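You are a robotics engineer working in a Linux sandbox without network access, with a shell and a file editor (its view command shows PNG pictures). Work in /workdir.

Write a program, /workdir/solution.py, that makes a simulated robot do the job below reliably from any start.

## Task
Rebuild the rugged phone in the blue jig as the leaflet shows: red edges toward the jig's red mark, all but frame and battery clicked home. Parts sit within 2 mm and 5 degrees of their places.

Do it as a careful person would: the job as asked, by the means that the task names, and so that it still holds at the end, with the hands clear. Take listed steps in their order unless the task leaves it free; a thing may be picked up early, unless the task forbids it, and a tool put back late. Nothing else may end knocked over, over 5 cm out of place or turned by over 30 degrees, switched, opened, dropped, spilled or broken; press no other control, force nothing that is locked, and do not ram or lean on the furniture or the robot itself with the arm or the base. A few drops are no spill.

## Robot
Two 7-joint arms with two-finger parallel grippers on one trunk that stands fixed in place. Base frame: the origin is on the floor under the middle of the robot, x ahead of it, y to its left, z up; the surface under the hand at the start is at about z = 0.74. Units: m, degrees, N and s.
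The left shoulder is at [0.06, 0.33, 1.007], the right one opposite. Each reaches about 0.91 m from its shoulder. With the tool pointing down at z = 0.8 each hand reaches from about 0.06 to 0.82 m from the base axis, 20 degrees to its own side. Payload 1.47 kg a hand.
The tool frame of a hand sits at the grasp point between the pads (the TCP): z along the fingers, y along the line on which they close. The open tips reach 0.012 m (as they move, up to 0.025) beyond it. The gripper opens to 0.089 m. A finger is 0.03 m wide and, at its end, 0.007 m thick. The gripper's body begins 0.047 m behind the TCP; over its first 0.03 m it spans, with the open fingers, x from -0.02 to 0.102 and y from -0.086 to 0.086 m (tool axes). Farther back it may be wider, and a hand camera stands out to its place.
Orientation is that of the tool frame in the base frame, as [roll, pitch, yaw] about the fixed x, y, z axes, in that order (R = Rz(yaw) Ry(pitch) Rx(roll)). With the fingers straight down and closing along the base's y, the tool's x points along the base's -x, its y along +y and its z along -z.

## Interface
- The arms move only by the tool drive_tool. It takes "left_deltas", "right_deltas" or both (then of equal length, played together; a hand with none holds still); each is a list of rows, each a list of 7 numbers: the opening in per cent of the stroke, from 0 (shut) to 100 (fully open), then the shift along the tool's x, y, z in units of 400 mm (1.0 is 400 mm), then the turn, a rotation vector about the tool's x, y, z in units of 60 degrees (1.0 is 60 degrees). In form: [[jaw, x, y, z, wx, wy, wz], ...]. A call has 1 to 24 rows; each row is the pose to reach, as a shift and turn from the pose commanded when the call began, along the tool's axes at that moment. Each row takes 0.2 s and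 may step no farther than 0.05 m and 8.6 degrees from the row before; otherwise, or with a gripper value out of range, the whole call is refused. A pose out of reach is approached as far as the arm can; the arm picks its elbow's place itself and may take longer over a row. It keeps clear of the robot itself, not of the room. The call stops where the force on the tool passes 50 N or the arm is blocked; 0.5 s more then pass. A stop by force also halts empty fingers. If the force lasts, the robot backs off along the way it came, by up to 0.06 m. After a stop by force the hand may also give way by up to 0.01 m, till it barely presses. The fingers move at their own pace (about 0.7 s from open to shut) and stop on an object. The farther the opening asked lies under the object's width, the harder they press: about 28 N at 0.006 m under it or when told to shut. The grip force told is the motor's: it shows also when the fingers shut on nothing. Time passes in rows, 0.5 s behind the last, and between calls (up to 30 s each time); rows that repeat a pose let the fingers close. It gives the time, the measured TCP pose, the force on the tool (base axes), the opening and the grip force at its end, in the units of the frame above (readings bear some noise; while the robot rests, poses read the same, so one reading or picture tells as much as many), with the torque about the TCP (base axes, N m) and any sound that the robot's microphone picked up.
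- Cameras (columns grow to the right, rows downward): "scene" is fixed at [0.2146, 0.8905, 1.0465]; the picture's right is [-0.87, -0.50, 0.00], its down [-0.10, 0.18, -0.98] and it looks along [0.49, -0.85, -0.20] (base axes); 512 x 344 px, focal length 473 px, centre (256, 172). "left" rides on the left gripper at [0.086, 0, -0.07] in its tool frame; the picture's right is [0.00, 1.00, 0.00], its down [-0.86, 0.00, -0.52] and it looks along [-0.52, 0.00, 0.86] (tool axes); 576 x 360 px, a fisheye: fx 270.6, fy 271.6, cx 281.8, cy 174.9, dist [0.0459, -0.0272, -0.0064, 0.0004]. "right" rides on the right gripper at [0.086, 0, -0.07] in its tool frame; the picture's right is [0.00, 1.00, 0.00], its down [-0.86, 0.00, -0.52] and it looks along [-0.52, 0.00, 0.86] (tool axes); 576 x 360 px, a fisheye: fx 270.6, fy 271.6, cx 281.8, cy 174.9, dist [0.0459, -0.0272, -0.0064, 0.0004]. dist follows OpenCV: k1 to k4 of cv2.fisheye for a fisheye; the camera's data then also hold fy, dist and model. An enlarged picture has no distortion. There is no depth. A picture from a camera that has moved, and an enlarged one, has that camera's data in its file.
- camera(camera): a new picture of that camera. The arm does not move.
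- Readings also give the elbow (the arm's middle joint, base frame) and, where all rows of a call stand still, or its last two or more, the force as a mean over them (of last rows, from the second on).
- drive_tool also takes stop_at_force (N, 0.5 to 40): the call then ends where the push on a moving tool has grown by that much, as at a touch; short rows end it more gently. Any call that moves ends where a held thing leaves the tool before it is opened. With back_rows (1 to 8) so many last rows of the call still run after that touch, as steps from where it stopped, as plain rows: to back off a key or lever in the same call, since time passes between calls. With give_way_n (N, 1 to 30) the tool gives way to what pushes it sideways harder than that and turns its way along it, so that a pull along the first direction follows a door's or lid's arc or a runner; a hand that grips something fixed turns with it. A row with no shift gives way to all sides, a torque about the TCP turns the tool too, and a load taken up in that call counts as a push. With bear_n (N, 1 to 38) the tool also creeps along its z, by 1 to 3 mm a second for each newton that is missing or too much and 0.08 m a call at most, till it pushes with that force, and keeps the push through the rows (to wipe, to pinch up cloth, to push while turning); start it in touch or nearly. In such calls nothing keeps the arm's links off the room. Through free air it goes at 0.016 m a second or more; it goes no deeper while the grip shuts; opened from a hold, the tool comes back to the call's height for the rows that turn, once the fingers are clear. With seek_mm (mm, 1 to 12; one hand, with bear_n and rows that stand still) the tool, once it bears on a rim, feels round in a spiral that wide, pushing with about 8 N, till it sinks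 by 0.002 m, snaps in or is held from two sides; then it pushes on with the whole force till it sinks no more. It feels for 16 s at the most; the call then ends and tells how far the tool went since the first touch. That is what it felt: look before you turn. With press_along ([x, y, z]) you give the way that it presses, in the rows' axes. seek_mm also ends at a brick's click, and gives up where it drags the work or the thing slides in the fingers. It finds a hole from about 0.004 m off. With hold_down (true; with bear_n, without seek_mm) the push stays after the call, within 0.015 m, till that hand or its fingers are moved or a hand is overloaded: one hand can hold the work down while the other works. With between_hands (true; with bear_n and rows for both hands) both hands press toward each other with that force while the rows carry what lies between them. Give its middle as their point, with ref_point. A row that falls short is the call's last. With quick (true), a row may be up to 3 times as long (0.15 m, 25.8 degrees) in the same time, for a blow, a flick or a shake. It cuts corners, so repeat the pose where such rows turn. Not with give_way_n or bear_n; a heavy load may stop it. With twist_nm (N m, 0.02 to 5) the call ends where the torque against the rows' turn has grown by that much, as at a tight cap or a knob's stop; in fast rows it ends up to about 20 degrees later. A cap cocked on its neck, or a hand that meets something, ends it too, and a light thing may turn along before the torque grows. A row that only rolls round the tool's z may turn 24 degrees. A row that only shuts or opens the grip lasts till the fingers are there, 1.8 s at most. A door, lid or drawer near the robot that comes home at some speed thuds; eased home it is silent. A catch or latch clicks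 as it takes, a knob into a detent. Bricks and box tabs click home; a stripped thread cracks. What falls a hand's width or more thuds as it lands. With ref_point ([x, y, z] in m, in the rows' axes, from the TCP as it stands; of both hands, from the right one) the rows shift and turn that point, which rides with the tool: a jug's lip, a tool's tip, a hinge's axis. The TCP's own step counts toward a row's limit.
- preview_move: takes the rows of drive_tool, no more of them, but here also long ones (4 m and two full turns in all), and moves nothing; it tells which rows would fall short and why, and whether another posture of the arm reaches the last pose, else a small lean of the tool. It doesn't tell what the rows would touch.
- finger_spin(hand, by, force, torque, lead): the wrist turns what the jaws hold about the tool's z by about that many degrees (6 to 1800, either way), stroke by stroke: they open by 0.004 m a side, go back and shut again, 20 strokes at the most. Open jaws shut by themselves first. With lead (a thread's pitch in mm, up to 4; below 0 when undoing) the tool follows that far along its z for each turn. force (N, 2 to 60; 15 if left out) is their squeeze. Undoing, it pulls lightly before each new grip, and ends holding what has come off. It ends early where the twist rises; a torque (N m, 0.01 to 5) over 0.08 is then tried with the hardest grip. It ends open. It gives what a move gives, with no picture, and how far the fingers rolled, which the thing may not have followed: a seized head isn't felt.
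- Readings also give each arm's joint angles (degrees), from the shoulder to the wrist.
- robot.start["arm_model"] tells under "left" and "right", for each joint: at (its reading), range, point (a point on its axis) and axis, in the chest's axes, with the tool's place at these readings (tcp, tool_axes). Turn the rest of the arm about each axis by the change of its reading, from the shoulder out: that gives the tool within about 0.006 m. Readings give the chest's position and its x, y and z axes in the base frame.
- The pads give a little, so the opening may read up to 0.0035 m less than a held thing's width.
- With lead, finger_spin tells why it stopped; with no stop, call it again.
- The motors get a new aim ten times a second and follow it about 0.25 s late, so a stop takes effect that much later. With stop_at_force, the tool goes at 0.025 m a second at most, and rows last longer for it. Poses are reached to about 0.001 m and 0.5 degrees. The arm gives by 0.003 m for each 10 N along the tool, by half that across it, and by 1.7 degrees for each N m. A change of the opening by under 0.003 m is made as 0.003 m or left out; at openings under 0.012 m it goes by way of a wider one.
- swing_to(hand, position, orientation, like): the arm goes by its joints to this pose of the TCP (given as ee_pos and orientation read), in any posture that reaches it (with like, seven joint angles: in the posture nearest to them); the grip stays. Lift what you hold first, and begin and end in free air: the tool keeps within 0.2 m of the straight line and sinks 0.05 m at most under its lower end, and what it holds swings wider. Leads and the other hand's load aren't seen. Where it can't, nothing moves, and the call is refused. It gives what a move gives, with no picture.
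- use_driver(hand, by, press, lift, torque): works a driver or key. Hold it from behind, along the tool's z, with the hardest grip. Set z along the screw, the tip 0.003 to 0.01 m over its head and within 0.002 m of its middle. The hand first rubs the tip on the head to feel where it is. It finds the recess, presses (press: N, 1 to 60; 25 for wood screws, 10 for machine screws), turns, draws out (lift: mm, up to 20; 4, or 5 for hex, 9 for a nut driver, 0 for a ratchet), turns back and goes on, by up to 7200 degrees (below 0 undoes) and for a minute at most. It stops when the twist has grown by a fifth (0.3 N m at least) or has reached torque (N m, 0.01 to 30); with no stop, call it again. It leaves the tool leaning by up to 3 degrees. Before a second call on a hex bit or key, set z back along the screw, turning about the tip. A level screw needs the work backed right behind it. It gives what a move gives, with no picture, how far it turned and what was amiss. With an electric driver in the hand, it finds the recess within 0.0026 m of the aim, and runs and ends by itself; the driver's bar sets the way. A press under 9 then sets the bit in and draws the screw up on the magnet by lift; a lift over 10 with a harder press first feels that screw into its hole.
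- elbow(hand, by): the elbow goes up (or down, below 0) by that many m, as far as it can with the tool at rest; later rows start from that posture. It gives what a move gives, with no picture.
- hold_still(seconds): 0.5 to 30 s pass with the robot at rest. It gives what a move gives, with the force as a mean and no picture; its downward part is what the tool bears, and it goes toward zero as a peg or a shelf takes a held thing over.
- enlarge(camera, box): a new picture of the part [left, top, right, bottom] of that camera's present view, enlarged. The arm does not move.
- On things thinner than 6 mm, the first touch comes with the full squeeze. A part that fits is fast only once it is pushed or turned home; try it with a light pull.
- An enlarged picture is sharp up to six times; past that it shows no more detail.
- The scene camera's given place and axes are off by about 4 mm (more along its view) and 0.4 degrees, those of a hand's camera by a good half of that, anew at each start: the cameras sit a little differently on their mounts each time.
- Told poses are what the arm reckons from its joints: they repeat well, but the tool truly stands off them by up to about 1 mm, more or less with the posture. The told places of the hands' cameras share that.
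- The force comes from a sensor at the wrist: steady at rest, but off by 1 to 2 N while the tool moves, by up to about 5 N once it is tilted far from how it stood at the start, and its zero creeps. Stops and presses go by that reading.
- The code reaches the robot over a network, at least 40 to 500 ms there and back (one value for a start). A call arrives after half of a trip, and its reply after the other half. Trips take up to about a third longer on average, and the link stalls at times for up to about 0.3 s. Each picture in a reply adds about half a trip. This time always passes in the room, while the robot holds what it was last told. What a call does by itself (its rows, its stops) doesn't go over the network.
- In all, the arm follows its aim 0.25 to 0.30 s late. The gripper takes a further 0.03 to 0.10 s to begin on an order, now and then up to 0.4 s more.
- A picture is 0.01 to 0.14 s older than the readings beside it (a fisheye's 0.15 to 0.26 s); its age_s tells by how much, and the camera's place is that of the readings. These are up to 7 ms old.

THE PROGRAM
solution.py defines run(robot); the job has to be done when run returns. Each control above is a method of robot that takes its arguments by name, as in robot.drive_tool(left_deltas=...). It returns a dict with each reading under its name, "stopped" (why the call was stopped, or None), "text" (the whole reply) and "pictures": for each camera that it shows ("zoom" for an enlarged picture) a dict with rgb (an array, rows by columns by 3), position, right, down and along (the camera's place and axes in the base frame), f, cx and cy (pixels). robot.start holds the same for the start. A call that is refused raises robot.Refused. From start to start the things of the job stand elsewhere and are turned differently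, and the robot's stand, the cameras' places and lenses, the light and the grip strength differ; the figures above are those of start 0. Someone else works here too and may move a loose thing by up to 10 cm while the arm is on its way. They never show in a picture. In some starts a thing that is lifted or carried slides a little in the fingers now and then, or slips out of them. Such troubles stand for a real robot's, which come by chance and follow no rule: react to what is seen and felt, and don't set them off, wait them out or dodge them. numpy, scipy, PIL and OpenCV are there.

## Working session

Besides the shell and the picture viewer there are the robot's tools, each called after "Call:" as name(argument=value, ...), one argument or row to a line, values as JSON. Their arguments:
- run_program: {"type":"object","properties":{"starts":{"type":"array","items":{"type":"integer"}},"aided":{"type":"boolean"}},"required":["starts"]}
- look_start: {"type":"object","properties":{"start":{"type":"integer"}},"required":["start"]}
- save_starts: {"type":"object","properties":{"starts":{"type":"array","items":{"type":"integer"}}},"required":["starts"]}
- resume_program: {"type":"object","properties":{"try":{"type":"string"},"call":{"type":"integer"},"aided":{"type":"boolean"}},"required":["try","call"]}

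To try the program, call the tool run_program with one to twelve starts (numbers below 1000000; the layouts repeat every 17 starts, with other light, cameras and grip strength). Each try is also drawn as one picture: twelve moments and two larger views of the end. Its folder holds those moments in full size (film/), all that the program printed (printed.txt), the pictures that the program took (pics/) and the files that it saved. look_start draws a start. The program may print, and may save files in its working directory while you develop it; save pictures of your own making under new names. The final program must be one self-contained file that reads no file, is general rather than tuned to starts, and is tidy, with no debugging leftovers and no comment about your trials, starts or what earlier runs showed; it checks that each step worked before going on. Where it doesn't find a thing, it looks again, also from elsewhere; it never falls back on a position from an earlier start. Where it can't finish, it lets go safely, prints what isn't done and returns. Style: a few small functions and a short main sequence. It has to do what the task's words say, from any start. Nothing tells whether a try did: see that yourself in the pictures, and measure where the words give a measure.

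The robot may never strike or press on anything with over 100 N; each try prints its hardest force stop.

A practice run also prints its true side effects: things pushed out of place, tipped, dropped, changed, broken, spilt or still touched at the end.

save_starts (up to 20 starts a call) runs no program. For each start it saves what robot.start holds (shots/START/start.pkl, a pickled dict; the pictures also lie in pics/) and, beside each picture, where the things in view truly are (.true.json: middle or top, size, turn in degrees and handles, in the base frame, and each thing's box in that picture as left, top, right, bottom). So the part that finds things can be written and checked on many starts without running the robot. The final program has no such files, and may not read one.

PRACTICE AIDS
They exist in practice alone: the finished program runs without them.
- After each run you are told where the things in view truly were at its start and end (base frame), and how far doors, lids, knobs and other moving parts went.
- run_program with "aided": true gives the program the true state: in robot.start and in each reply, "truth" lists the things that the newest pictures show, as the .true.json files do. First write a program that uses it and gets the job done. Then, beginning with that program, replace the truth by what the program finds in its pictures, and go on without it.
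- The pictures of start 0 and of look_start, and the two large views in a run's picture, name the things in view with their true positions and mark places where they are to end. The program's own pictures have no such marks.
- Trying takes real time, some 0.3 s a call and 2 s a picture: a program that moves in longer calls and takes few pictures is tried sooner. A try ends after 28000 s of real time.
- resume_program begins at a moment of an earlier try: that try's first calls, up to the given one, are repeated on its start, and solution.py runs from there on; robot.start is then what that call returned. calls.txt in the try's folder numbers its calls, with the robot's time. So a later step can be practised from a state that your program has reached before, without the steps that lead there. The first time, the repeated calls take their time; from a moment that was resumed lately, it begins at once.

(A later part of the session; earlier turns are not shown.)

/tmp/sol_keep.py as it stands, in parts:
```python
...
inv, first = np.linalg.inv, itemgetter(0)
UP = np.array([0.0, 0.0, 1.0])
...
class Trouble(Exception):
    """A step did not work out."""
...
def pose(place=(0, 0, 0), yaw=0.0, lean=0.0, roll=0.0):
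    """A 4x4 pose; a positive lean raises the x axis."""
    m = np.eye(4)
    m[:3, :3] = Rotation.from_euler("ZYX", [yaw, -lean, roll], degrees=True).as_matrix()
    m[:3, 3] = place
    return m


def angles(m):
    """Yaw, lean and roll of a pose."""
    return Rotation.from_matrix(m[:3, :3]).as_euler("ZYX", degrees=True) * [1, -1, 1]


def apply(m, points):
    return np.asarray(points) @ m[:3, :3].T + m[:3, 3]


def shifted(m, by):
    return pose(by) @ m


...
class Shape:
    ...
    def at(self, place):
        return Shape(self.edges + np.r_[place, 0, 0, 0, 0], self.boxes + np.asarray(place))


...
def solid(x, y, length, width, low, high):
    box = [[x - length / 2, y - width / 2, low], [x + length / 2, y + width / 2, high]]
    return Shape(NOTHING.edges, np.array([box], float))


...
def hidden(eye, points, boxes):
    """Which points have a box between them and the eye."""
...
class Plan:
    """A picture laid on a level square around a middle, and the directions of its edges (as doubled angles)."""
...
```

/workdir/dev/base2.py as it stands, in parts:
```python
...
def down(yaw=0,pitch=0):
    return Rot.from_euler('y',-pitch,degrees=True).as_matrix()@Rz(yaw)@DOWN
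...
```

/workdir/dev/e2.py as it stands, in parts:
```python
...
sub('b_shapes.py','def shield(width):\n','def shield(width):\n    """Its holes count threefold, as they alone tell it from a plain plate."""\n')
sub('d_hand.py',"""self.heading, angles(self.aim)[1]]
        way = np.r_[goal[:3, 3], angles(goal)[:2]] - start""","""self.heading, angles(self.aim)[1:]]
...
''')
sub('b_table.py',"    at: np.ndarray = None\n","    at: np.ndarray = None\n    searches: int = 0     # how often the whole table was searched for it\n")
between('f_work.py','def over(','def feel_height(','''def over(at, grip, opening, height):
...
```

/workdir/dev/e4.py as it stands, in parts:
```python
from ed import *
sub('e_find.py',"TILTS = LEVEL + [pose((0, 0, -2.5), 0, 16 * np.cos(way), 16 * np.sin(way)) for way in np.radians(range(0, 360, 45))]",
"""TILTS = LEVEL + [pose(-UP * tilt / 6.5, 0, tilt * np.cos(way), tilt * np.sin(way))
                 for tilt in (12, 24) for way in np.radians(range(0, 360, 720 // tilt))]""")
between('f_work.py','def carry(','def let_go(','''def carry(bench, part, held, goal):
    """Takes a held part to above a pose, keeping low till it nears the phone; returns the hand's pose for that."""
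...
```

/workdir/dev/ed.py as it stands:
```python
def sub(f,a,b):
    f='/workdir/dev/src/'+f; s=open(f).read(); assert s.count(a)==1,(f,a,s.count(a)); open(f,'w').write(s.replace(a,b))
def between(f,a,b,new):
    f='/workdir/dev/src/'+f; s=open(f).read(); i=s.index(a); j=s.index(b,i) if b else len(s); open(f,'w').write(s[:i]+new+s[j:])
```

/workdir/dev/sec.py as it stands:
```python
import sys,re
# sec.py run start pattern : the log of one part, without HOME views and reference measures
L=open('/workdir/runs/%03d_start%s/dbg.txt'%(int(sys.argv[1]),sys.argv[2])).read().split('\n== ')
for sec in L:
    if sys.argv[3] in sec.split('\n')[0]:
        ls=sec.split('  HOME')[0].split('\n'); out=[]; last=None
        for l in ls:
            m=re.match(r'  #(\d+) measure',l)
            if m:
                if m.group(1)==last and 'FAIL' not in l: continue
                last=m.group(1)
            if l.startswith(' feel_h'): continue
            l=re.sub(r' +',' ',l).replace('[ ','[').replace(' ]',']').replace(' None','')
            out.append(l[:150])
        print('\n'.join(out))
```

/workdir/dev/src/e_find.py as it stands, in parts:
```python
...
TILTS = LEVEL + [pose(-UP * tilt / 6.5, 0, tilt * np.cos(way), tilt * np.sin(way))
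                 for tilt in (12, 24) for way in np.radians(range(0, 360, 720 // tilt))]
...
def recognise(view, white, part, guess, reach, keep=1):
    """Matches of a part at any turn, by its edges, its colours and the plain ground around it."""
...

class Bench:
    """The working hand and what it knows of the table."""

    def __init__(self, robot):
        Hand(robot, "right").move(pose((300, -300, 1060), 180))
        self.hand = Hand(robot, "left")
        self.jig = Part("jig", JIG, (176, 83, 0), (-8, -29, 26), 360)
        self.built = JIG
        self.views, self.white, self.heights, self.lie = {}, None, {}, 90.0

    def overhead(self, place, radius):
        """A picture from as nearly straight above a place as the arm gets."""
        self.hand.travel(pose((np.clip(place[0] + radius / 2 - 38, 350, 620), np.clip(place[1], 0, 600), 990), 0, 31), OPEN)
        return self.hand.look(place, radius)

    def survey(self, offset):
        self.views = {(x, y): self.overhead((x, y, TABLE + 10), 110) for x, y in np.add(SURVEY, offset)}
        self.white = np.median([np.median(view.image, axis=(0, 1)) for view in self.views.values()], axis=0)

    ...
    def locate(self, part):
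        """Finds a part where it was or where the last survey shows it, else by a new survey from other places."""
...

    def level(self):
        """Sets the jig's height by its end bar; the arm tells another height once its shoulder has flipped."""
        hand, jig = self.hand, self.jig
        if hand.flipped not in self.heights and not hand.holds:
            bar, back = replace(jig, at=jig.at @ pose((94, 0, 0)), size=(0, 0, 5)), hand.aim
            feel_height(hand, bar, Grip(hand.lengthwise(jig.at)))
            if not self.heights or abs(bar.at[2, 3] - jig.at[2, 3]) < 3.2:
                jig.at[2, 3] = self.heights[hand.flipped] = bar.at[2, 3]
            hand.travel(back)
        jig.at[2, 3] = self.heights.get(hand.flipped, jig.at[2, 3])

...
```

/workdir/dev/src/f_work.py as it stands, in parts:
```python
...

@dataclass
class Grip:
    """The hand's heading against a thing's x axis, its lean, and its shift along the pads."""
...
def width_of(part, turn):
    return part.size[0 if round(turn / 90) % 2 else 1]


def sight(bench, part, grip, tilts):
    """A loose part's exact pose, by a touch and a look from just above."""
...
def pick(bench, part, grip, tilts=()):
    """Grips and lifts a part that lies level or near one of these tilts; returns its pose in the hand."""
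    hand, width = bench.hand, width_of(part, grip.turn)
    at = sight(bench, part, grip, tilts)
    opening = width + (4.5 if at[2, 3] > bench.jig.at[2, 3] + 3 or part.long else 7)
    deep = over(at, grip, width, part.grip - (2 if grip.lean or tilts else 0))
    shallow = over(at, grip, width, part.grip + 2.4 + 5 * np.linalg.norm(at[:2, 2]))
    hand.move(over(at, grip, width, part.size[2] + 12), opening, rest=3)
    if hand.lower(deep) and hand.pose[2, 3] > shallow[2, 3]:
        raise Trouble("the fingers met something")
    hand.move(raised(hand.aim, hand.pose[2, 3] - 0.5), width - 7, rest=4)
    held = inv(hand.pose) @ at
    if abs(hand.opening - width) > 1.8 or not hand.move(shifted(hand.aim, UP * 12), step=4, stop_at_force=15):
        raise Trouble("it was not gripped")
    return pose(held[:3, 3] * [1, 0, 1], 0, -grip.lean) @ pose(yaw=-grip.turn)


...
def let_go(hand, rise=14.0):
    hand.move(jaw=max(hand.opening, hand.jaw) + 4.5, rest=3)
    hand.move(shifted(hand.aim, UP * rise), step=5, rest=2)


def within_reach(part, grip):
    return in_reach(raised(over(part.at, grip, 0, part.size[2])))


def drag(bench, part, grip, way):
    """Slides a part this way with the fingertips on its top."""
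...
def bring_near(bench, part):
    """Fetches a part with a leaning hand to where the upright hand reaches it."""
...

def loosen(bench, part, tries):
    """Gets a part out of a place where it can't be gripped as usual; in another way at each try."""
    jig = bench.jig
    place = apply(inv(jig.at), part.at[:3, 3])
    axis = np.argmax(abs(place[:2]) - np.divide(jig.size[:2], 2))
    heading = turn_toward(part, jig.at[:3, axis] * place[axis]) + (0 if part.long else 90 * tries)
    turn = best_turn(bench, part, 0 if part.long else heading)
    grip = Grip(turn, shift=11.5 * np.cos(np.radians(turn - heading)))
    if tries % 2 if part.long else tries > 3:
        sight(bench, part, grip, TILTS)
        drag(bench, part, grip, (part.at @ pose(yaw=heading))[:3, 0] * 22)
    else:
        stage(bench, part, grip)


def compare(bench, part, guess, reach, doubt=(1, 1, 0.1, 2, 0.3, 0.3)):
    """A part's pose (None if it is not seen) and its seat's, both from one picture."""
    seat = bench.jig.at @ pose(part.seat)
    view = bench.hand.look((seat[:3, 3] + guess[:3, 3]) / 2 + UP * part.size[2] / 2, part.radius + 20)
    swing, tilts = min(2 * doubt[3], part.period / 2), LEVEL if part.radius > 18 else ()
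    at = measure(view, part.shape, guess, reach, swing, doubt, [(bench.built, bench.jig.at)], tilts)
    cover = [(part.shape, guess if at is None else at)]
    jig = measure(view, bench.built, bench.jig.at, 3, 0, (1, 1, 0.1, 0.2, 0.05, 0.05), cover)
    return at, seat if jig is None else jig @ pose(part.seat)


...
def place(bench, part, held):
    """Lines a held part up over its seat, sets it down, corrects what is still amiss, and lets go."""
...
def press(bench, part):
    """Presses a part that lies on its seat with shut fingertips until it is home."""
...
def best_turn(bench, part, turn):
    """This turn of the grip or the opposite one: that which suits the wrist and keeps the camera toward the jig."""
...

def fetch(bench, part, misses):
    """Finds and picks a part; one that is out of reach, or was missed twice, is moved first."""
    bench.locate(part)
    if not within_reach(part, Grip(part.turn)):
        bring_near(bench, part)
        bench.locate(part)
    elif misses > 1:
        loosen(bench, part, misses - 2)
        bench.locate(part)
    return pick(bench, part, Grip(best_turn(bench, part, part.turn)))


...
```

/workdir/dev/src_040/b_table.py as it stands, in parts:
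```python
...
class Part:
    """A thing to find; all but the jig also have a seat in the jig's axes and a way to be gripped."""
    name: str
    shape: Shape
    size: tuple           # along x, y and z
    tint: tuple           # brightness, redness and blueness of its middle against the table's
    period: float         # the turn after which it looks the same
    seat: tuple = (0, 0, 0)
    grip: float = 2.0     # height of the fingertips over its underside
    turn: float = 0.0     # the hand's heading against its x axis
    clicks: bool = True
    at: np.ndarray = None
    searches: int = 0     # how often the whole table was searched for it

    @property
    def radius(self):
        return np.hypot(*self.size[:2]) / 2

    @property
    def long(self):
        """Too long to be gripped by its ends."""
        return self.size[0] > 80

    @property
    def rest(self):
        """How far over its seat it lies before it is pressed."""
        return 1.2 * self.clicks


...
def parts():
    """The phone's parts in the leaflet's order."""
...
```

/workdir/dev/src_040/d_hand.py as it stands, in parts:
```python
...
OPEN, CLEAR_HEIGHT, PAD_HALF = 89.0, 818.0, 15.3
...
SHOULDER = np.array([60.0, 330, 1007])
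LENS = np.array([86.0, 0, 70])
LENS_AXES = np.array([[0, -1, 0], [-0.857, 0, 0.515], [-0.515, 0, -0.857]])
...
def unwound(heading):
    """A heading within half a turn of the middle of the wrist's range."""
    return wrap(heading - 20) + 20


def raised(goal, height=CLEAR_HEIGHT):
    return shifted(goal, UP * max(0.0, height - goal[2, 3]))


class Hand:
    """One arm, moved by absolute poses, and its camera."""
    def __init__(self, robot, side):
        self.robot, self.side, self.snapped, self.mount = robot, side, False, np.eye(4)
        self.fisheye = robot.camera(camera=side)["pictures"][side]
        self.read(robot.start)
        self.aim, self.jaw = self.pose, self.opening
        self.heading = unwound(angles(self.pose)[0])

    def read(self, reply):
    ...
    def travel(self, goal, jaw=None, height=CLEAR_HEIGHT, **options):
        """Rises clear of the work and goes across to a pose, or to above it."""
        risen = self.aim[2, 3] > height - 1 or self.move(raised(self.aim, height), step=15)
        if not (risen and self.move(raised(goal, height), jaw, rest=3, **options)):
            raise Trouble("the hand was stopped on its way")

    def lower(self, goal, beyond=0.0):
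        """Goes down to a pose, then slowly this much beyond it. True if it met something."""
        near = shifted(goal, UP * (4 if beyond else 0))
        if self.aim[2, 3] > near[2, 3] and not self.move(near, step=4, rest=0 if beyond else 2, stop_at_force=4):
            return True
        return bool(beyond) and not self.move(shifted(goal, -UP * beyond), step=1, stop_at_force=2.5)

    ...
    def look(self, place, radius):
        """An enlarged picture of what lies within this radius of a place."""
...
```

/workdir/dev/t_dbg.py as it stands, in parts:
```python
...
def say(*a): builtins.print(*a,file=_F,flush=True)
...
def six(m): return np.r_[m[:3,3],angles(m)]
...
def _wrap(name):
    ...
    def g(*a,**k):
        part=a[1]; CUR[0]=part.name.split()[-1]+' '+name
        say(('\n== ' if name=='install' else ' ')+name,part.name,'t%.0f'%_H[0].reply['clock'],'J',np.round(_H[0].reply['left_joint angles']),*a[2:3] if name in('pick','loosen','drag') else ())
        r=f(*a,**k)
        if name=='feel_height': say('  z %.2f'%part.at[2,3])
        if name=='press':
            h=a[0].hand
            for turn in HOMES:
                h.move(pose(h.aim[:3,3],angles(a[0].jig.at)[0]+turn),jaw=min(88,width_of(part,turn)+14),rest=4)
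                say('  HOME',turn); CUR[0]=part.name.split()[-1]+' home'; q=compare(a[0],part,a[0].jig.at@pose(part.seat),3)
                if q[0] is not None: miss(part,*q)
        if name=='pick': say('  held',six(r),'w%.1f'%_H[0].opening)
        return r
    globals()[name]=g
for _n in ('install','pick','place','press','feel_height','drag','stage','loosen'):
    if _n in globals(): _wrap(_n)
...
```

View /tmp/a.png

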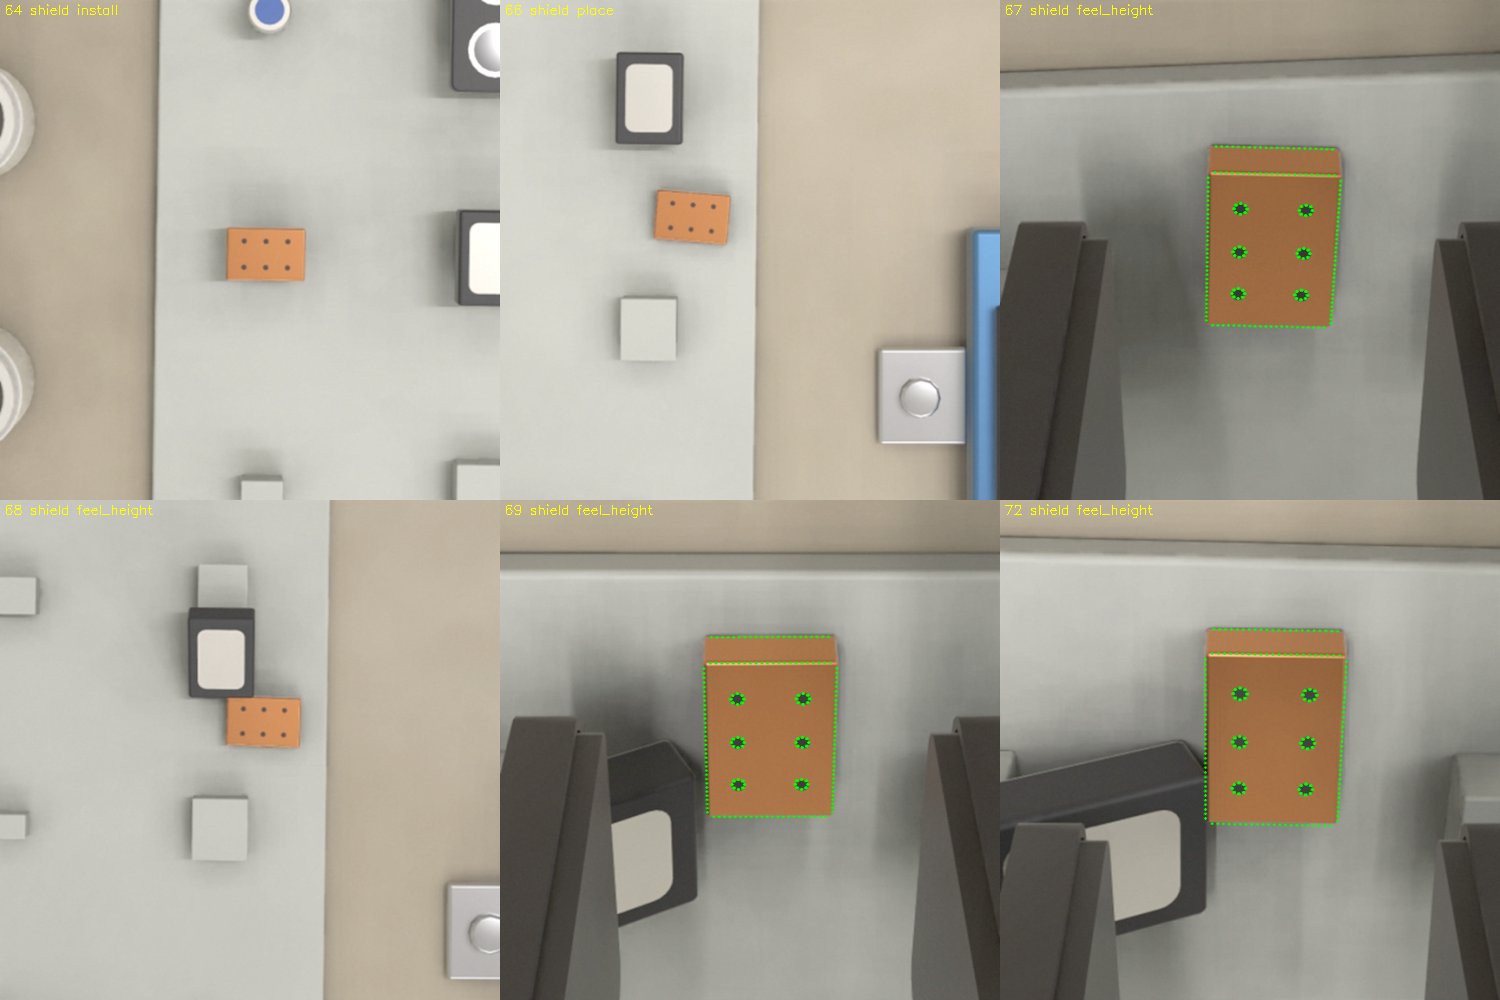

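```bash
cd /workdir; for d in runs/0{2[5-9],3[0-5],40}_start*; do [ -f $d/dbg.txt ] || continue; n=$(grep -c "held thing left" $d/dbg.txt); f=$(grep -c "FORCED\|forced" $d/dbg.txt); echo -n "$d:$n/$f "; done; echo; for d in runs/0{34,40}_start*; do grep -B3 -A2 "held thing left" $d/dbg.txt | grep -v "measure\|held \[" | cut -c1-130 | sed "s|^|${d#runs/} |"; done
```

```text
runs/025_start14:1/0 runs/025_start4:0/0 runs/027_start14:0/0 runs/028_start13:1/0 runs/028_start14:0/0 runs/033_start1:1/0 runs/033_start12:2/0 runs/033_start13:0/0 runs/033_start16:0/0 runs/033_start6:0/0 runs/033_start9:0/0 runs/034_start13:0/0 runs/034_start17:0/0 runs/034_start19:0/0 runs/034_start20:0/0 runs/034_start21:0/0 runs/034_start22:0/0 runs/034_start24:0/0 runs/034_start25:0/0 runs/034_start27:0/0 runs/034_start28:0/0 runs/034_start31:1/0 runs/034_start32:0/0 runs/040_start15:0/0 runs/040_start18:0/0 runs/040_start2:2/0 runs/040_start23:2/0 runs/040_start26:0/0 runs/040_start29:0/0 runs/040_start30:0/0 runs/040_start33:0/0 runs/040_start34:0/0 runs/040_start37:5/0 runs/040_start41:0/0 runs/040_start5:2/0 
034_start31  place card hatch t1404 J [ 62.  20. -41. 133.  23.  34.  94.]
034_start31 !! card hatch: the hand was stopped on its way
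034_start31   rec #116 0.82 [480. 180. 744.  88.]
040_start2   z 751.22
040_start2 !! thick battery: the hand was stopped on its way
040_start2   rec #83 0.83 [709.  49. 744.  89.]
040_start2 --
040_start2  place thick battery t1079 J [ 34.   6. -11. 146.   3.  28. 110.]
040_start2 !! thick battery: the hand was stopped on its way
040_start2   rec #89 0.84 [445. 188. 744.  91.]
040_start23     t497 [489.4 431.3 781.8  -1.5   0.1   0. ] F [0.1 0.5 0. ] w0.0 touch
040_start23   z 751.70
040_start23 !! main camera: it was not gripped
040_start23   rec #54 0.68 [490. 431. 752.  90.]
040_start23 --
040_start23  place small shield t696 J [ 136.  -35. -143.  108.  -29.   46.  -82.]
040_start23 !! small shield: the hand was stopped on its way
040_start23   rec #66 0.63 [571. 367. 744.  87.]
040_start37     t127 [628.  200.7 770.2  88.   -0.    0.2] F [0.2 0.1 0.6] w0.0 touch
040_start37   z 740.10
040_start37 !! screen frame: it was not gripped
040_start37   rec #23 0.83 [630. 200. 740.  89.]
040_start37 --
040_start37  place screen frame t171 J [ 34.  39. -24.  99.  20.  46.  88.]
040_start37 !! screen frame: the hand was stopped on its way
040_start37   rec #25 0.74 [595. 202. 751.  89.]
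040_start37 --
040_start37  place thick battery t1041 J [ 48.  69. -53.  56.  51.  74. 102.]
040_start37 !! thick battery: the hand was stopped on its way
040_start37   rec #85 0.80 [663.  84. 744.  98.]
040_start37 --
040_start37  place thick battery t1184 J [ 56.   0. -32. 154.   0.  26. 115.]
040_start37 !! thick battery: the hand was stopped on its way
040_start37   rec #94 0.81 [399. 185. 744.  86.]
040_start37 --
040_start37  place back shell t1289 J [ 26.  56. -24.  67.  23.  61. 100.]
040_start37 !! back shell: the hand was stopped on its way
040_start37   rec #101 0.72 [695. 197. 744. 103.]
040_start5  place large shield t572 J [ 112.  -59. -108.  108.  -63.   66.  -65.]
040_start5 !! large shield: the hand was stopped on its way
040_start5   rec #56 0.64 [590. 427. 745.  87.]
040_start5 --
040_start5  place thick battery t925 J [ 49.   6. -33. 148.   7.  28.  96.]
040_start5 !! thick battery: the hand was stopped on its way
040_start5   rec #82 0.82 [425. 227. 744.  87.]
```

```bash
cd /workdir; cat runs/040_start37/printed.txt; grep -n "50 N\|passed\|blocked" runs/040_start*/dbg.txt | cut -c1-220; python dev/sec.py 040 37 "screen frame" | cut -c1-170 | head -60; cat runs/040_start2/printed.txt
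```

```text
screen frame: it was not gripped
screen frame: the hand was stopped on its way
screen frame: it is not where it was seen
screen frame: it is not where it was seen
thick battery: the hand was stopped on its way
thick battery: it is not where it was seen
thick battery: it is not where it was seen
thick battery: the hand was stopped on its way
back shell: the hand was stopped on its way
runs/040_start37/dbg.txt:234:    t758 [535.1 361.7 779.7 -94.4   0.1  -0.1] F [ 0.1 -0.5  0.7] w0.0 the force on the tool passed its limit at 50 N (the readings are from 
install screen frame t100 J [36. 12. -21. 124. 6. 46. -79.]
 rec all 0.77 [628. 202. 740. 89.]
 rec #21 0.84 [628. 201. 740. 88.]
 pick screen frame t113 J [39. 2. -25. 124. -15. 25. 26.] Grip(turn=0.0, lean=0.0, shift=0.0)
 t127 [628. 200.7 770.2 88. -0. 0.2] F [0.2 0.1 0.6] w0.0 touch
 z 740.10
 #22 measure [629.01 201.4 740.09 87.9 -0.02 0.] d [0.76 -1.23 -0.01 -0.3] 0.85 0.94
 t138 [629.3 201.4 774.7 88. -0. 0.1] F [-0.1 0.1 0.2] w53.2 the held thing left the tool; the commanded pose is now the measured o
!! screen frame: it was not gripped
 rec #23 0.83 [630. 200. 740. 89.]
 pick screen frame t146 J [40. 2. -26. 123. -15. 26. 26.] Grip(turn=0.0, lean=0.0, shift=0.0)
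 t160 [630.2 200.6 770.4 88.8 0.1 -0.] F [0.1 0.1 0.4] w0.0 touch
 z 740.30
 #24 measure [630.82 200.34 740.31 88.19 -0.02 0.] d [0.16 -0.61 0.01 -0.53] 0.86 0.95
 held [-0.29 0. -22.29 0. -0. 0.] w59.8
 place screen frame t171 J [34. 39. -24. 99. 20. 46. 88.]
 t176 [560.5 206.2 789.6 89.7 -0. -0.2] F [-0.6 0. 0.2] w52.8 the held thing left the tool; the commanded pose is now the measured o
!! screen frame: the hand was stopped on its way
 rec #25 0.74 [595. 202. 751. 89.]
 pick screen frame t184 J [44. -5. -29. 129. -22. 26. 32.] Grip(turn=0.0, lean=0.0, shift=0.0)
 t199 [595.4 202. 777.5 88.6 0.1 -0.] F [0. 0.2 0.3] w0.0 touch
 z 747.40
 #26 measure FAILED 0.42 0.33
!! screen frame: it is not where it was seen
 rec #27 0.76 [593. 202. 747. 90.]
 pick screen frame t211 J [40. 2. -26. 123. -15. 26. 26.] Grip(turn=0.0, lean=0.0, shift=0.0)
 t225 [593.2 202.3 777.5 89.7 0.2 0.] F [0.5 0.1 0.7] w0.0 touch
 z 747.40
 #28 measure FAILED 0.49 0.49
!! screen frame: it is not where it was seen
 rec #29 0.77 [594. 202. 747. 90.]
 loosen screen frame t237 J [39. 2. -25. 123. -15. 26. 26.] 0
 stage screen frame t237 J [39. 2. -25. 123. -15. 26. 26.]
 pick screen frame t241 J [36. -41. -13. 157. -34. 39. 48.] Grip(turn=0, lean=0.0, shift=np.float64(7.041719095097281e-16))
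 t257 [594.6 202.3 777.4 90.3 0.1 -0.1] F [0.1 0.1 0.6] w0.0 touch
 z 747.30
 #31 measure [593.59 203.39 746.78 90.47 -0.04 12.42] d [1.08 0.58 -0.52 0.03] 0.26 0.39
 held [0.72 0. -22.06 0. -0. 0.] w59.8
 t287 [381.5 193. 762.6 90.5 -0.2 0.1] F [-0.1 0. 1.] w59.8 touch
 rec #32 0.83 [382. 193. 740. 91.]
 pick screen frame t296 J [40. -40. -13. 156. -36. 40. 52.] Grip(turn=0.0, lean=0.0, shift=0.0)
 t310 [381.7 192.5 770.4 90.9 -0.1 -0.] F [-0.3 0. 0.4] w0.0 touch
 z 740.30
 #33 measure [382.04 193.33 740.25 90.64 -0.03 0.01] d [0.56 -0.47 -0.05 -0.43] 0.88 0.96
 held [0.21 0. -21.84 0. -0. 0.] w59.8
 place screen frame t320 J [29. 1. -6. 154. 1. 25. 113.]
 #34 measure [526.4 209.72 759.6 90.55 -0.12 0.04] d [-0.42 -0.7 0.04 0.05] 0.80 0.99
 miss 1.11 [-0.25 -0.68 7.32 0.3 -0.1 0.04]
 t333 [524.9 210.4 774.1 90.4 -0.2 -0.] F [-0.3 -0.2 0.5] w59.8 touch
 #35 measure [525.61 210.34 752.29 90.54 -0.19 0.07] d [0.22 -0.01 -0.01 0.1] 0.88 0.99
 miss 0.67 [0.19 0.04 0.04 0.37 -0.17 0.07]
 press screen frame t337 J [23. 19. -8. 126. 5. 36. 101.]
 #36 measure [525.66 210.34 752.21 90.55 -0.14 0.03] d [0.19 -0.02 -0.03 0.38] 0.86 1.00
 miss 0.65 [0.21 0.1 -0.04 0.32 -0.12 0.02]
 t344 [525.6 209.9 782.4 90.3 -0.2 -0.] F [-0.1 -0.2 0.6] w0.0 touch

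thick battery: the hand was stopped on its way
thick battery: the hand was stopped on its way
thick battery: the hand was stopped on its way
```

```bash
cd /workdir; sed -n 222,245p runs/040_start37/dbg.txt | cut -c1-260; grep -n "" runs/040_start37/calls.txt | awk '$2>745 && $2<765'; python dev/sec.py 040 37 "thick battery" | cut -c1-170 | head -40
```

```text
    t716 [540.  266.6 793.3  90.1  -0.   -0.1] F [ 0.  -0.3  1.3] w0.0 touch
    t717 [540.1 266.7 793.1  90.   -0.1  -0.2] F [-0.6 -0.9  4.3] w0.0 None
    t719 [540.3 266.2 793.   90.1  -0.   -0.3] F [-0.7  0.1  6.5] w0.0 None
    t720 [540.3 266.3 792.9  90.   -0.   -0.3] F [-0.8 -0.4  8.2] w0.0 None
    t722 [540.2 266.3 792.8  90.   -0.   -0.4] F [-2.  -1.2 12. ] w0.0 None
    t723 [539.8 266.5 792.   89.9  -0.1  -0.6] F [-0.3 -1.9 11.4] w0.0 heard: snap None

== install large shield t726 J [ 148.  -22. -140.  124.  -21.   41.  113.]
  rec all 0.51 [535. 362. 751.  85.]
  rec #63 0.62 [535. 361. 751.  85.]
 pick large shield t745 J [ 151.   22. -155.  145.   25.   26.  -23.] Grip(turn=180.0, lean=0.0, shift=0.0)
 feel_height large shield t745 J [ 151.   22. -155.  145.   25.   26.  -23.]
    t758 [535.1 361.7 779.7 -94.4   0.1  -0.1] F [ 0.1 -0.5  0.7] w0.0 the force on the tool passed its limit at 50 N (the readings are from 
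  z 751.40
  #64 measure [536.15 361.31 751.43  84.25   0.02  -0.  ] d [ 0.09 -1.3   0.03 -1.14] 0.68 0.97
  held [   0.34    0.    -26.07 -180.     -0.      0.  ] w19.9
 place large shield t767 J [ 139.  -23. -142.  126.  -22.   38.  -83.]
  #65 measure [536.68 242.46 771.34  90.53  -0.04   0.1 ] d [ 0.45 -0.27  0.01  0.23] 0.68 0.88
  #65 measure [525.37 210.14 752.46  90.24   0.07  -0.03] d [ 0.18  0.21  0.16 -0.01] 0.62 0.87
  miss 0.57 [ 0.29 -0.45  9.24  0.29 -0.11  0.13]
    t780 [536.6 242.  789.1 -89.7   0.1  -0.2] F [-0.1 -0.6  1. ] w19.9 touch
  #66 measure [536.86 242.35 763.05  90.57  -0.     0.06] d [ 0.29 -0.08  0.    0.05] 0.73 0.86
  #66 measure [525.65 209.88 752.47  90.26   0.06  -0.04] d [-0.09 -0.07  0.17  0.01] 0.61 0.87
  miss 0.61 [ 0.43 -0.36  0.94  0.31 -0.06  0.1 ]
368:368 753.4 s drive_tool
369:369 755.8 s drive_tool
370:370 757.6 s drive_tool
371:371 758.5 s drive_tool
372:372 760.5 s drive_tool
373:373 760.7 s enlarge
374:374 762.3 s drive_tool
375:375 764.1 s drive_tool
install thick battery t1007 J [81. 47. -69. 115. 53. 58. 75.]
 rec all 0.81 [691. 49. 751. 97.]
 rec #83 0.81 [692. 49. 751. 96.]
 pick thick battery t1017 J [93. 32. -72. 108. 26. 35. 14.] Grip(turn=0.0, lean=0.0, shift=0.0)
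 t1031 [692.9 48.8 784.2 95.6 -0.1 0.1] F [0.4 -0.6 1.3] w0.0 touch
 z 751.10
 #84 measure [693.23 48.77 751.07 96.87 -0.01 -0.] d [-0.04 -1.04 -0.03 1.19] 0.70 0.98
 held [-0.04 0. -26.93 0. -0. 0.] w50.0
 place thick battery t1041 J [48. 69. -53. 56. 51. 74. 102.]
 t1043 [635.4 100.3 792. 96.8 0.1 0.] F [0. -0.6 0.6] w42.7 the held thing left the tool; the commanded pose is now the measured o
!! thick battery: the hand was stopped on its way
 rec #85 0.80 [663. 84. 744. 98.]
 pick thick battery t1052 J [92. 23. -72. 115. 17. 30. 14.] Grip(turn=0.0, lean=0.0, shift=0.0)
 t1064 [663.4 83.1 784.2 97.8 -0.2 0.1] F [-0.1 -0.5 1.] w0.0 touch
 z 751.10
 #86 measure FAILED 0.31 0.48
!! thick battery: it is not where it was seen
 rec #87 0.69 [664. 84. 751. 98.]
 pick thick battery t1076 J [90. 24. -70. 113. 16. 31. 17.] Grip(turn=0.0, lean=0.0, shift=0.0)
 t1090 [664. 84.1 783.9 98.3 0.2 -0.1] F [0. -0.5 1.] w0.0 touch
 z 750.80
 #88 measure FAILED 0.31 0.45
!! thick battery: it is not where it was seen
 rec #89 0.71 [664. 84. 751. 99.]
 loosen thick battery t1102 J [90. 23. -68. 113. 14. 31. 18.] 0
 stage thick battery t1102 J [90. 23. -68. 113. 14. 31. 18.]
 pick thick battery t1105 J [161. 52. -138. 157. 36. 39. -4.] Grip(turn=-90, lean=0.0, shift=np.float64(11.5))
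 t1125 [675.8 85.7 781.2 9.1 -0.1 -0.1] F [-0.1 -0.5 0.8] w0.0 touch
 z 748.10
 #91 measure [664.7 83.09 747.09 98.3 -13.52 -0.17] d [-0.68 -0.84 -1.01 -0.9] 0.24 0.36
 held [-11.48 0. -24.11 90. -0. 0.] w56.0
 t1154 [390.2 184.7 764.7 0.3 0.1 0.1] F [-0.1 -0.4 0.9] w56.0 touch
 rec #92 0.88 [378. 185. 740. 91.]
 pick thick battery t1160 J [62. -49. -26. 157. -51. 53. 66.] Grip(turn=0.0, lean=0.0, shift=0.0)
 t1174 [377.9 184.7 773.2 91. 0.1 0.1] F [-0.2 -0.5 0.8] w0.0 touch
 z 740.10
 #93 measure [378.17 185.27 740.09 90.56 0. 0.01] d [0.31 -0.43 -0.01 -0.49] 0.78 0.97
 held [-0.27 0. -26.91 0. -0. 0.] w50.0
 place thick battery t1184 J [56. 0. -32. 154. 0. 26. 115.]
 t1186 [424.6 190.4 791.1 90.5 -0.3 0.2] F [-0.2 -0.4 0.4] w43.0 the held thing left the tool; the commanded pose is now the measured o
```

```bash
cd /workdir/dev; cat t_drop.py; echo ------; cat t_exp.py; echo -----; cat ed.py; cat fails.py; cat sec.py
```

```text
import random
_rng=random.Random(); _done=set(); _DROP=[None]
_row=Hand.row
def row(self,goal):
    if _DROP[0] is not None and np.linalg.norm(goal[:2,3]-_DROP[0][0])<=_DROP[0][1]:
        _DROP[1:]=[goal]; self.jaw=self.opening+5; _DROP[0]=None
    return _row(self,goal)
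Hand.row=row
_carry=carry
def carry(bench,part,held,goal):
    h=bench.hand
    if not _done: _rng.seed(int(bench.white[0]*1000)); _done.add(0)
    if part.name not in _done:
        _done.add(part.name); there=goal@inv(held); d=np.linalg.norm((there-h.aim)[:2,3]); f=_rng.uniform(0,d)
        clear=bench.jig.at[2,3]+max(19,bench.built.boxes[:,1,2].max()+9); hz=clear+(there-goal)[2,3]
        h.move(raised(h.aim,hz),step=15); k=min(1,max(0,1-(f-25)/d)); a=h.aim
        yaw=h.heading+k*(unwound(angles(there)[0])-h.heading)
        _DROP[:]=[(there[:2,3].copy(),f)]; h.move(pose((*(a[:2,3]+k*(there-a)[:2,3]),hz),yaw,angles(there)[1]),step=CARRY)
        if _DROP[0] is not None: _DROP[:]=[None,h.pose]; h.move(jaw=h.opening+5,rest=2)
        part.at=bench.ground(_DROP[1]@held); say('  DROP',six(inv(bench.jig.at)@part.at))
        raise Trouble('DROP')
    return _carry(bench,part,held,goal)
CARRY=25
def print(*a):
    say('!!',*a)
    if 'DROP' not in a[0]: builtins.print(*a)
_inst=install
def install(bench,part):
    try: _inst(bench,part)
    except Trouble:
        say('!! GIVEN UP',part.name)
        if part.radius>25: raise
------


import random
_rng=random.Random(); _DROP=[None]
_row=Hand.row
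def row(self,goal):
    if _DROP[0] is not None and np.linalg.norm(goal[:2,3]-_DROP[0][0])<=_DROP[0][1]:
        _DROP[1:]=[goal]; self.jaw=self.opening+5; _DROP[0]=None
    return _row(self,goal)
Hand.row=row
def _run(robot):
    b=Bench(robot); h=b.hand; b.calibrate(); _rng.seed(int(b.white[0]*1000)); n=_rng.randrange(3)
    for part in [p for p in parts() if p.radius<22]:
        try:
            b.locate(part)
            if not within_reach(part,Grip(part.turn)): continue
            a0=part.at.copy()
            for rep in range(3):
                held=pick(b,part,Grip(best_turn(b,part,part.turn)))
                n+=1; step,low=[(25,0),(8,0),(8,1)][n%3]
                src=h.pose@held; tgt=b.jig.at@pose((57,0,0)) if rep%2==0 or np.linalg.norm((src-a0)[:2,3])<60 else a0
                d=np.linalg.norm((tgt-src)[:2,3]); f=_rng.uniform(0.1,0.85)*d
                hz=b.jig.at[2,3]+(10 if low else 24.5)-held[2,3]
                h.move(pose((*h.aim[:2,3],hz),h.heading),step=15); a=h.aim; there=a[:2,3]+(tgt-src)[:2,3]; k=1-(f-step*2)/d
                _DROP[:]=[(there,f)]; h.move(pose((*(a[:2,3]+k*(there-a[:2,3])),hz),h.heading),step=step)
                if _DROP[0] is not None: _DROP[:]=[None,h.pose]; h.move(jaw=h.opening+5,rest=2)
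                part.at=b.ground(_DROP[1]@held); p0=part.at
                s,at=b.inspect(part,[part.at],45)
                say('EXP',part.name.replace(' ','_'),step,low,'%.2f'%s,len(LOG)-1,six(inv(b.jig.at)@p0)[:2].round(),'off %.0f'%np.linalg.norm((at-p0)[:2,3]))
                if s<0.5: break
                part.at=at
        except Trouble as t:
            say('!!',part.name,t); let_go(h)
-----
def sub(f,a,b):
    f='/workdir/dev/src/'+f; s=open(f).read(); assert s.count(a)==1,(f,a,s.count(a)); open(f,'w').write(s.replace(a,b))
def between(f,a,b,new):
    f='/workdir/dev/src/'+f; s=open(f).read(); i=s.index(a); j=s.index(b,i) if b else len(s); open(f,'w').write(s[:i]+new+s[j:])
# the first pick view after a drop, for parts that needed more than n extra attempts
from lib import *
import re,sys
run=int(sys.argv[1]); n=int(sys.argv[2]); ims=[]
for s in sys.argv[3:]:
    V=loaddbg(run,s)
    for sec in open('/workdir/runs/%03d_start%s/dbg.txt'%(run,s)).read().split('\n== ')[1:]:
        m=re.search(r'DROP \[(.*)\]',sec); k=len(re.findall(r'!! ',sec))-1
        name=re.match(r'install (.*) t\d',sec).group(1)
        print(s,name,'fails',k,'GIVEN UP' if 'GIVEN UP' in sec else '', np.array(m.group(1).split(),float)[:3].round() if m else '')
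        if m and k>=n:
            q=re.search(r'rec #(\d+) [^\n]*\n pick',sec[m.end():]) or re.search(r'rec #(\d+)',sec[m.end():])
            v=V[int(q.group(1))]; v.tag='%s: %s%s'%(s,v.tag.replace(' place',''),' X' if 'GIVEN UP' in sec else ''); ims.append(draw(v,[],0.5))
mont(ims,5)
import sys,re
# sec.py run start pattern : the log of one part, without HOME views and reference measures
L=open('/workdir/runs/%03d_start%s/dbg.txt'%(int(sys.argv[1]),sys.argv[2])).read().split('\n== ')
for sec in L:
    if sys.argv[3] in sec.split('\n')[0]:
        ls=sec.split('  HOME')[0].split('\n'); out=[]; last=None
        for l in ls:
            m=re.match(r'  #(\d+) measure',l)
            if m:
                if m.group(1)==last and 'FAIL' not in l: continue
                last=m.group(1)
            if l.startswith(' feel_h'): continue
            l=re.sub(r' +',' ',l).replace('[ ','[').replace(' ]',']').replace(' None','')
            out.append(l[:150])
        print('\n'.join(out))
```

```bash
cd /workdir/dev; python - <<'EOF'
from ed import *
# start posture
sub('d_hand.py','''LENS = np.array([86.0, 0, 70])''','''READY = dict(position=[0.4, 0.45, 1.03], orientation=[180, 0, 0], like=[-38, -24, 15, 129, 6, 74, -25])
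LENS = np.array([86.0, 0, 70])''')
sub('d_hand.py','''        self.read(robot.start)
        self.aim, self.jaw = self.pose, self.opening
        self.heading = unwound(angles(self.pose)[0])
''','''        self.begin(robot.start)

    def begin(self, reply):
        """Goes on from the pose that this reply tells."""
        self.read(reply)
        self.aim, self.jaw = self.pose, self.opening
        self.heading = unwound(angles(self.pose)[0])
''')
sub('e_find.py','''        hand, jig = self.hand, self.jig
        self.locate(jig)
        views = []
''','''        hand, jig, views = self.hand, self.jig, []
        hand.move(raised(hand.aim, 950), step=15)
        hand.begin(hand.robot.swing_to(hand=hand.side, **READY))
        self.heights.clear()
        self.locate(jig)
''')
between('e_find.py','    def overhead(','    def survey(','''    def overhead(self, place, radius, aside=0.0):
        """A picture from as nearly straight above a place as the arm gets, or from this far aside along x and y."""
        low, high = np.add((350, 0), abs(aside)), np.subtract((620, 600), abs(aside))
        self.hand.travel(pose((*np.clip((place[0] + radius / 2 - 38, place[1]), low, high) + aside, 990), 0, 31), OPEN)
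        return self.hand.look(place, radius)

''')
sub('e_find.py','''    def level(self):''','''    def obstacles(self, part):
        """Points, in a part's axes, on the edges round it that stand higher than its underside, by two pictures."""
        reach, aside, cell = part.radius + 36, 55, 0.4
        views = [self.overhead(part.at[:3, 3], reach, side) for side in (-aside, aside)]
        return raised_edges(views, self.white, part, reach, aside, cell)

    def level(self):''')
sub('e_find.py','''class Bench:''','''def raised_edges(views, white, part, reach, aside, cell):
    seen = [recognise(view, white, part, part.at, 6)[0][1] for view in views]
    plans = [Plan(view, at[:3, 3], int(reach / cell), cell) for view, at in zip(views, seen)]
    one, other = (plan.image - cv2.GaussianBlur(plan.image, (0, 0), 4) for plan in plans)
    steps = np.arange(-12, 15)
    unlike = [cv2.blur(abs(one - np.roll(other, step, (0, 1))).sum(2), (7, 7)) for step in steps]
    rows, columns = np.nonzero(np.linalg.norm(plans[0].edges, axis=2) > 0.25)
    rise = steps[np.argmin(unlike, axis=0)[rows, columns], None] * cell / (2 * aside)
    points = (np.c_[columns, rows, 0 * rows] - [plans[0].half, plans[0].half, 0]) * cell @ seen[0][:3, :3]
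    eye = apply(inv(seen[0]), views[0].camera[:3, 3])
    own = hidden(eye, points, solid(0, 0, part.size[0] + 3, part.size[1] + 3, -1, part.size[2] + 1).boxes)
    points += (eye - points) * rise
    return points[~own & (points[:, 2] > 2.5)]


class Bench:''')
sub('b_table.py','''    searches: int = 0     # how often the whole table was searched for it
''','''    searches: int = 0     # how often the whole table was searched for it
    tried: list = None    # the ways in which it could not be taken since it was last held
''')
sub('f_work.py','''    opening = width + (4.5 if at[2, 3] > bench.jig.at[2, 3] + 3 or part.long else 7)
''','')
sub('f_work.py','''part.size[2] + 12), opening, rest=3)
    if hand.lower(deep)''','''part.size[2] + 12), width + PLAY, rest=3)
    if hand.lower(deep)''')
sub('f_work.py','''@dataclass
class Grip:''','''PLAY = 5.0  # how much wider than a part the fingers open


@dataclass
class Grip:''')
sub('f_work.py','''        raise Trouble("it was not gripped")
''','''        raise Trouble("it was not gripped")
    part.tried = []
''')
between('f_work.py','def loosen(','def compare(','''def crowding(obstacles, grip, length, width):
    """How much of the obstacles reaches into a rectangle under a grip, which widens upward as the fingers do."""
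    x, y, z = apply(pose((-grip.shift, 0, 0)) @ pose(yaw=-grip.turn), obstacles).T
    return np.clip(np.minimum(length / 2 - abs(x), width / 2 + 0.45 * z - abs(y)) + 1, 0, 3).sum() / 20


def shove(bench, part, grip):
    sight(bench, part, grip, TILTS)
    drag(bench, part, grip, (part.at @ pose(yaw=grip.turn))[:3, 0] * np.sign(grip.shift) * 22)


def loosen(bench, part):
    """Moves a part to where it can be gripped as usual, in the way that has the most room; True if there was need."""
    obstacles, ways = bench.obstacles(part), []
    for turn in (best_turn(bench, part, part.turn + quarter) for quarter in (0, 90)):
        width, length = width_of(part, turn), width_of(part, turn + 90)
        for shift in (0, -11.5, 11.5):
            grip = Grip(turn, shift=shift)
            cost = crowding(obstacles, grip, 2 * PAD_HALF, width + PLAY + 14)
            if not ways:
                ways.append((cost, None, grip))
            if width < 80:
                ways.append((cost + 4 + abs(shift) / 6, stage, grip))
            if shift:
                ways.append((crowding(obstacles, Grip(turn, shift=np.sign(shift) * (length / 2 + 18)), 36, width + 3) + 15, shove, grip))
    _, way, grip = min(ways, key=lambda way: way[0] + 12 * part.tried.count(way[1:]))
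    part.tried.append((way, grip))
    if way:
        way(bench, part, grip)
    return bool(way)


''')
between('f_work.py','def fetch(',None,'''def fetch(bench, part):
    """Finds and picks a part; one that is out of reach or hemmed in is moved first."""
    bench.locate(part)
    if not within_reach(part, Grip(part.turn)):
        bring_near(bench, part)
        bench.locate(part)
    if part.tried is None:
        part.tried = []
    else:
        while len(part.tried) < 12 and loosen(bench, part):
            bench.locate(part)
    return pick(bench, part, Grip(best_turn(bench, part, part.turn)))


def install(bench, part):
    held = fetch(bench, part)
    bench.hand.snapped = False
    place(bench, part, held)
    press(bench, part)
    bench.built += part.shape.at(part.seat)


def persist(bench, part, step):
    """Repeats a step till it works; what is in the hand after a failure is set down."""
    hand = bench.hand
    for _ in range(14):
        try:
            return step()
        except Trouble as trouble:
            print(f"{part.name}: {trouble}")
            if hand.holds:
                hand.lower(shifted(hand.aim, -UP * 4), beyond=70)
                let_go(hand)
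            if part.searches > 6:
                break
    raise Trouble(f"no way was found to deal with the {part.name}")


def run(robot):
    bench, todo = Bench(robot), parts()
    try:
        persist(bench, bench.jig, bench.calibrate)
        while todo:
            persist(bench, todo[0], lambda: install(bench, todo[0]))
            todo.pop(0)
    except (Trouble, robot.Refused) as trouble:
        print(f"Stopped: {trouble}. Not fitted: {', '.join(part.name for part in todo)}.")
    bench.hand.move(raised(bench.hand.aim), step=15)
    bench.hand.move(pose((400, 400, 1000)), OPEN)
''')
s=open('t_dbg.py').read()
s=s.replace("for _n in ('install','pick','place','press','feel_height','drag','stage','loosen'):","for _n in ('pick','place','press','feel_height','drag','stage','loosen','shove'):")
s=s.replace("if name in('pick','loosen','drag') else ()","if name in('pick','drag','stage','shove') else ()")
s+='''
_persist=persist
def persist(bench,part,step):
    CUR[0]=part.name.split()[-1]; say('\\n== install',part.name,'t%.0f'%_H[0].reply['clock'],'J',np.round(_H[0].reply['left_joint angles']))
    return _persist(bench,part,step)
_obst=Bench.obstacles
def obstacles(self,part):
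    r=_obst(self,part); LOG[-1]['stereo']=(part.name,part.at.copy(),self.white); say('  stereo #%d'%(len(LOG)-1),len(r),
        ' '.join('%d/%d:%.0f'%(t,s,crowding(r,Grip(t,shift=s),2*PAD_HALF,width_of(part,t)+PLAY+14)) for t in (0,90) for s in (0,-11.5,11.5))); return r
Bench.obstacles=obstacles
'''
open('t_dbg.py','w').write(s)
open('t_drop.py','w').write('''

import random
_rng=random.Random(); _done=set(); _DROP=[None]; BIG=0
_row=Hand.row
def row(self,goal):
    if _DROP[0] is not None and np.linalg.norm(goal[:2,3]-_DROP[0][0])<=_DROP[0][1]:
        _DROP[1:]=[goal]; self.jaw=self.opening+4; _DROP[0]=None
    return _row(self,goal)
Hand.row=row
_carry=carry
def carry(bench,part,held,goal):
    h=bench.hand
    if not _done: _rng.seed(int(bench.white[0]*1000)+SEED); _done.add(0)
    if part.name not in _done and (part.radius<22 or BIG):
        _done.add(part.name); there=goal@inv(held); d=np.linalg.norm((there-h.aim)[:2,3]); f=_rng.uniform(0,d)
        _DROP[:]=[(there[:2,3].copy(),f)]
        _move=Hand.move
        def move(self,goal=None,jaw=None,step=40.0,rest=0,**o):
            if goal is not None and _DROP[0] is not None:
                a,b=self.aim[:2,3],goal[:2,3]; c,r=_DROP[0]; da,db=np.linalg.norm(a-c),np.linalg.norm(b-c)
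                if db<r:
                    k=min(1,(da-r+20)/max(da-db,1e-6)); yaw=self.heading+k*(unwound(angles(goal)[0])-self.heading)
                    _move(self,pose((*(a+k*(b-a)),goal[2,3]),yaw,angles(goal)[1]),jaw,step,1)
                    if _DROP[0] is not None: _DROP[:]=[None,self.pose]; _move(self,jaw=self.opening+4,rest=2)
                    raise Trouble('DROP')
            return _move(self,goal,jaw,step,rest,**o)
        Hand.move=move
        try: return _carry(bench,part,held,goal)
        finally:
            Hand.move=_move; _DROP[0]=None; say('  DROP',six(inv(bench.jig.at)@part.at))
    return _carry(bench,part,held,goal)
SEED=0
def print(*a):
    say('!!',*a)
    if 'DROP' not in a[0]: builtins.print(*a)
_pers=persist
def persist(bench,part,step):
    try: _pers(bench,part,step)
    except Trouble:
        say('!! GIVEN UP',part.name)
        if part.radius>25: raise
''')
EOF
./mk.sh t_dbg.py t_drop.py
```

```text
(no output)
```

```bash
cd /workdir/dev; python - <<'EOF'
from ed import *
sub('f_work.py','''    if part.tried is None:
        part.tried = []
    else:
        while len(part.tried) < 12 and loosen(bench, part):
            bench.locate(part)
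''','''    if part.tried is None:
        part.tried = []
    else:
        for _ in range(3):
            if not loosen(bench, part):
                break
            bench.locate(part)
''')
EOF
./mk.sh t_dbg.py t_drop.py
```

```text
(no output)
```

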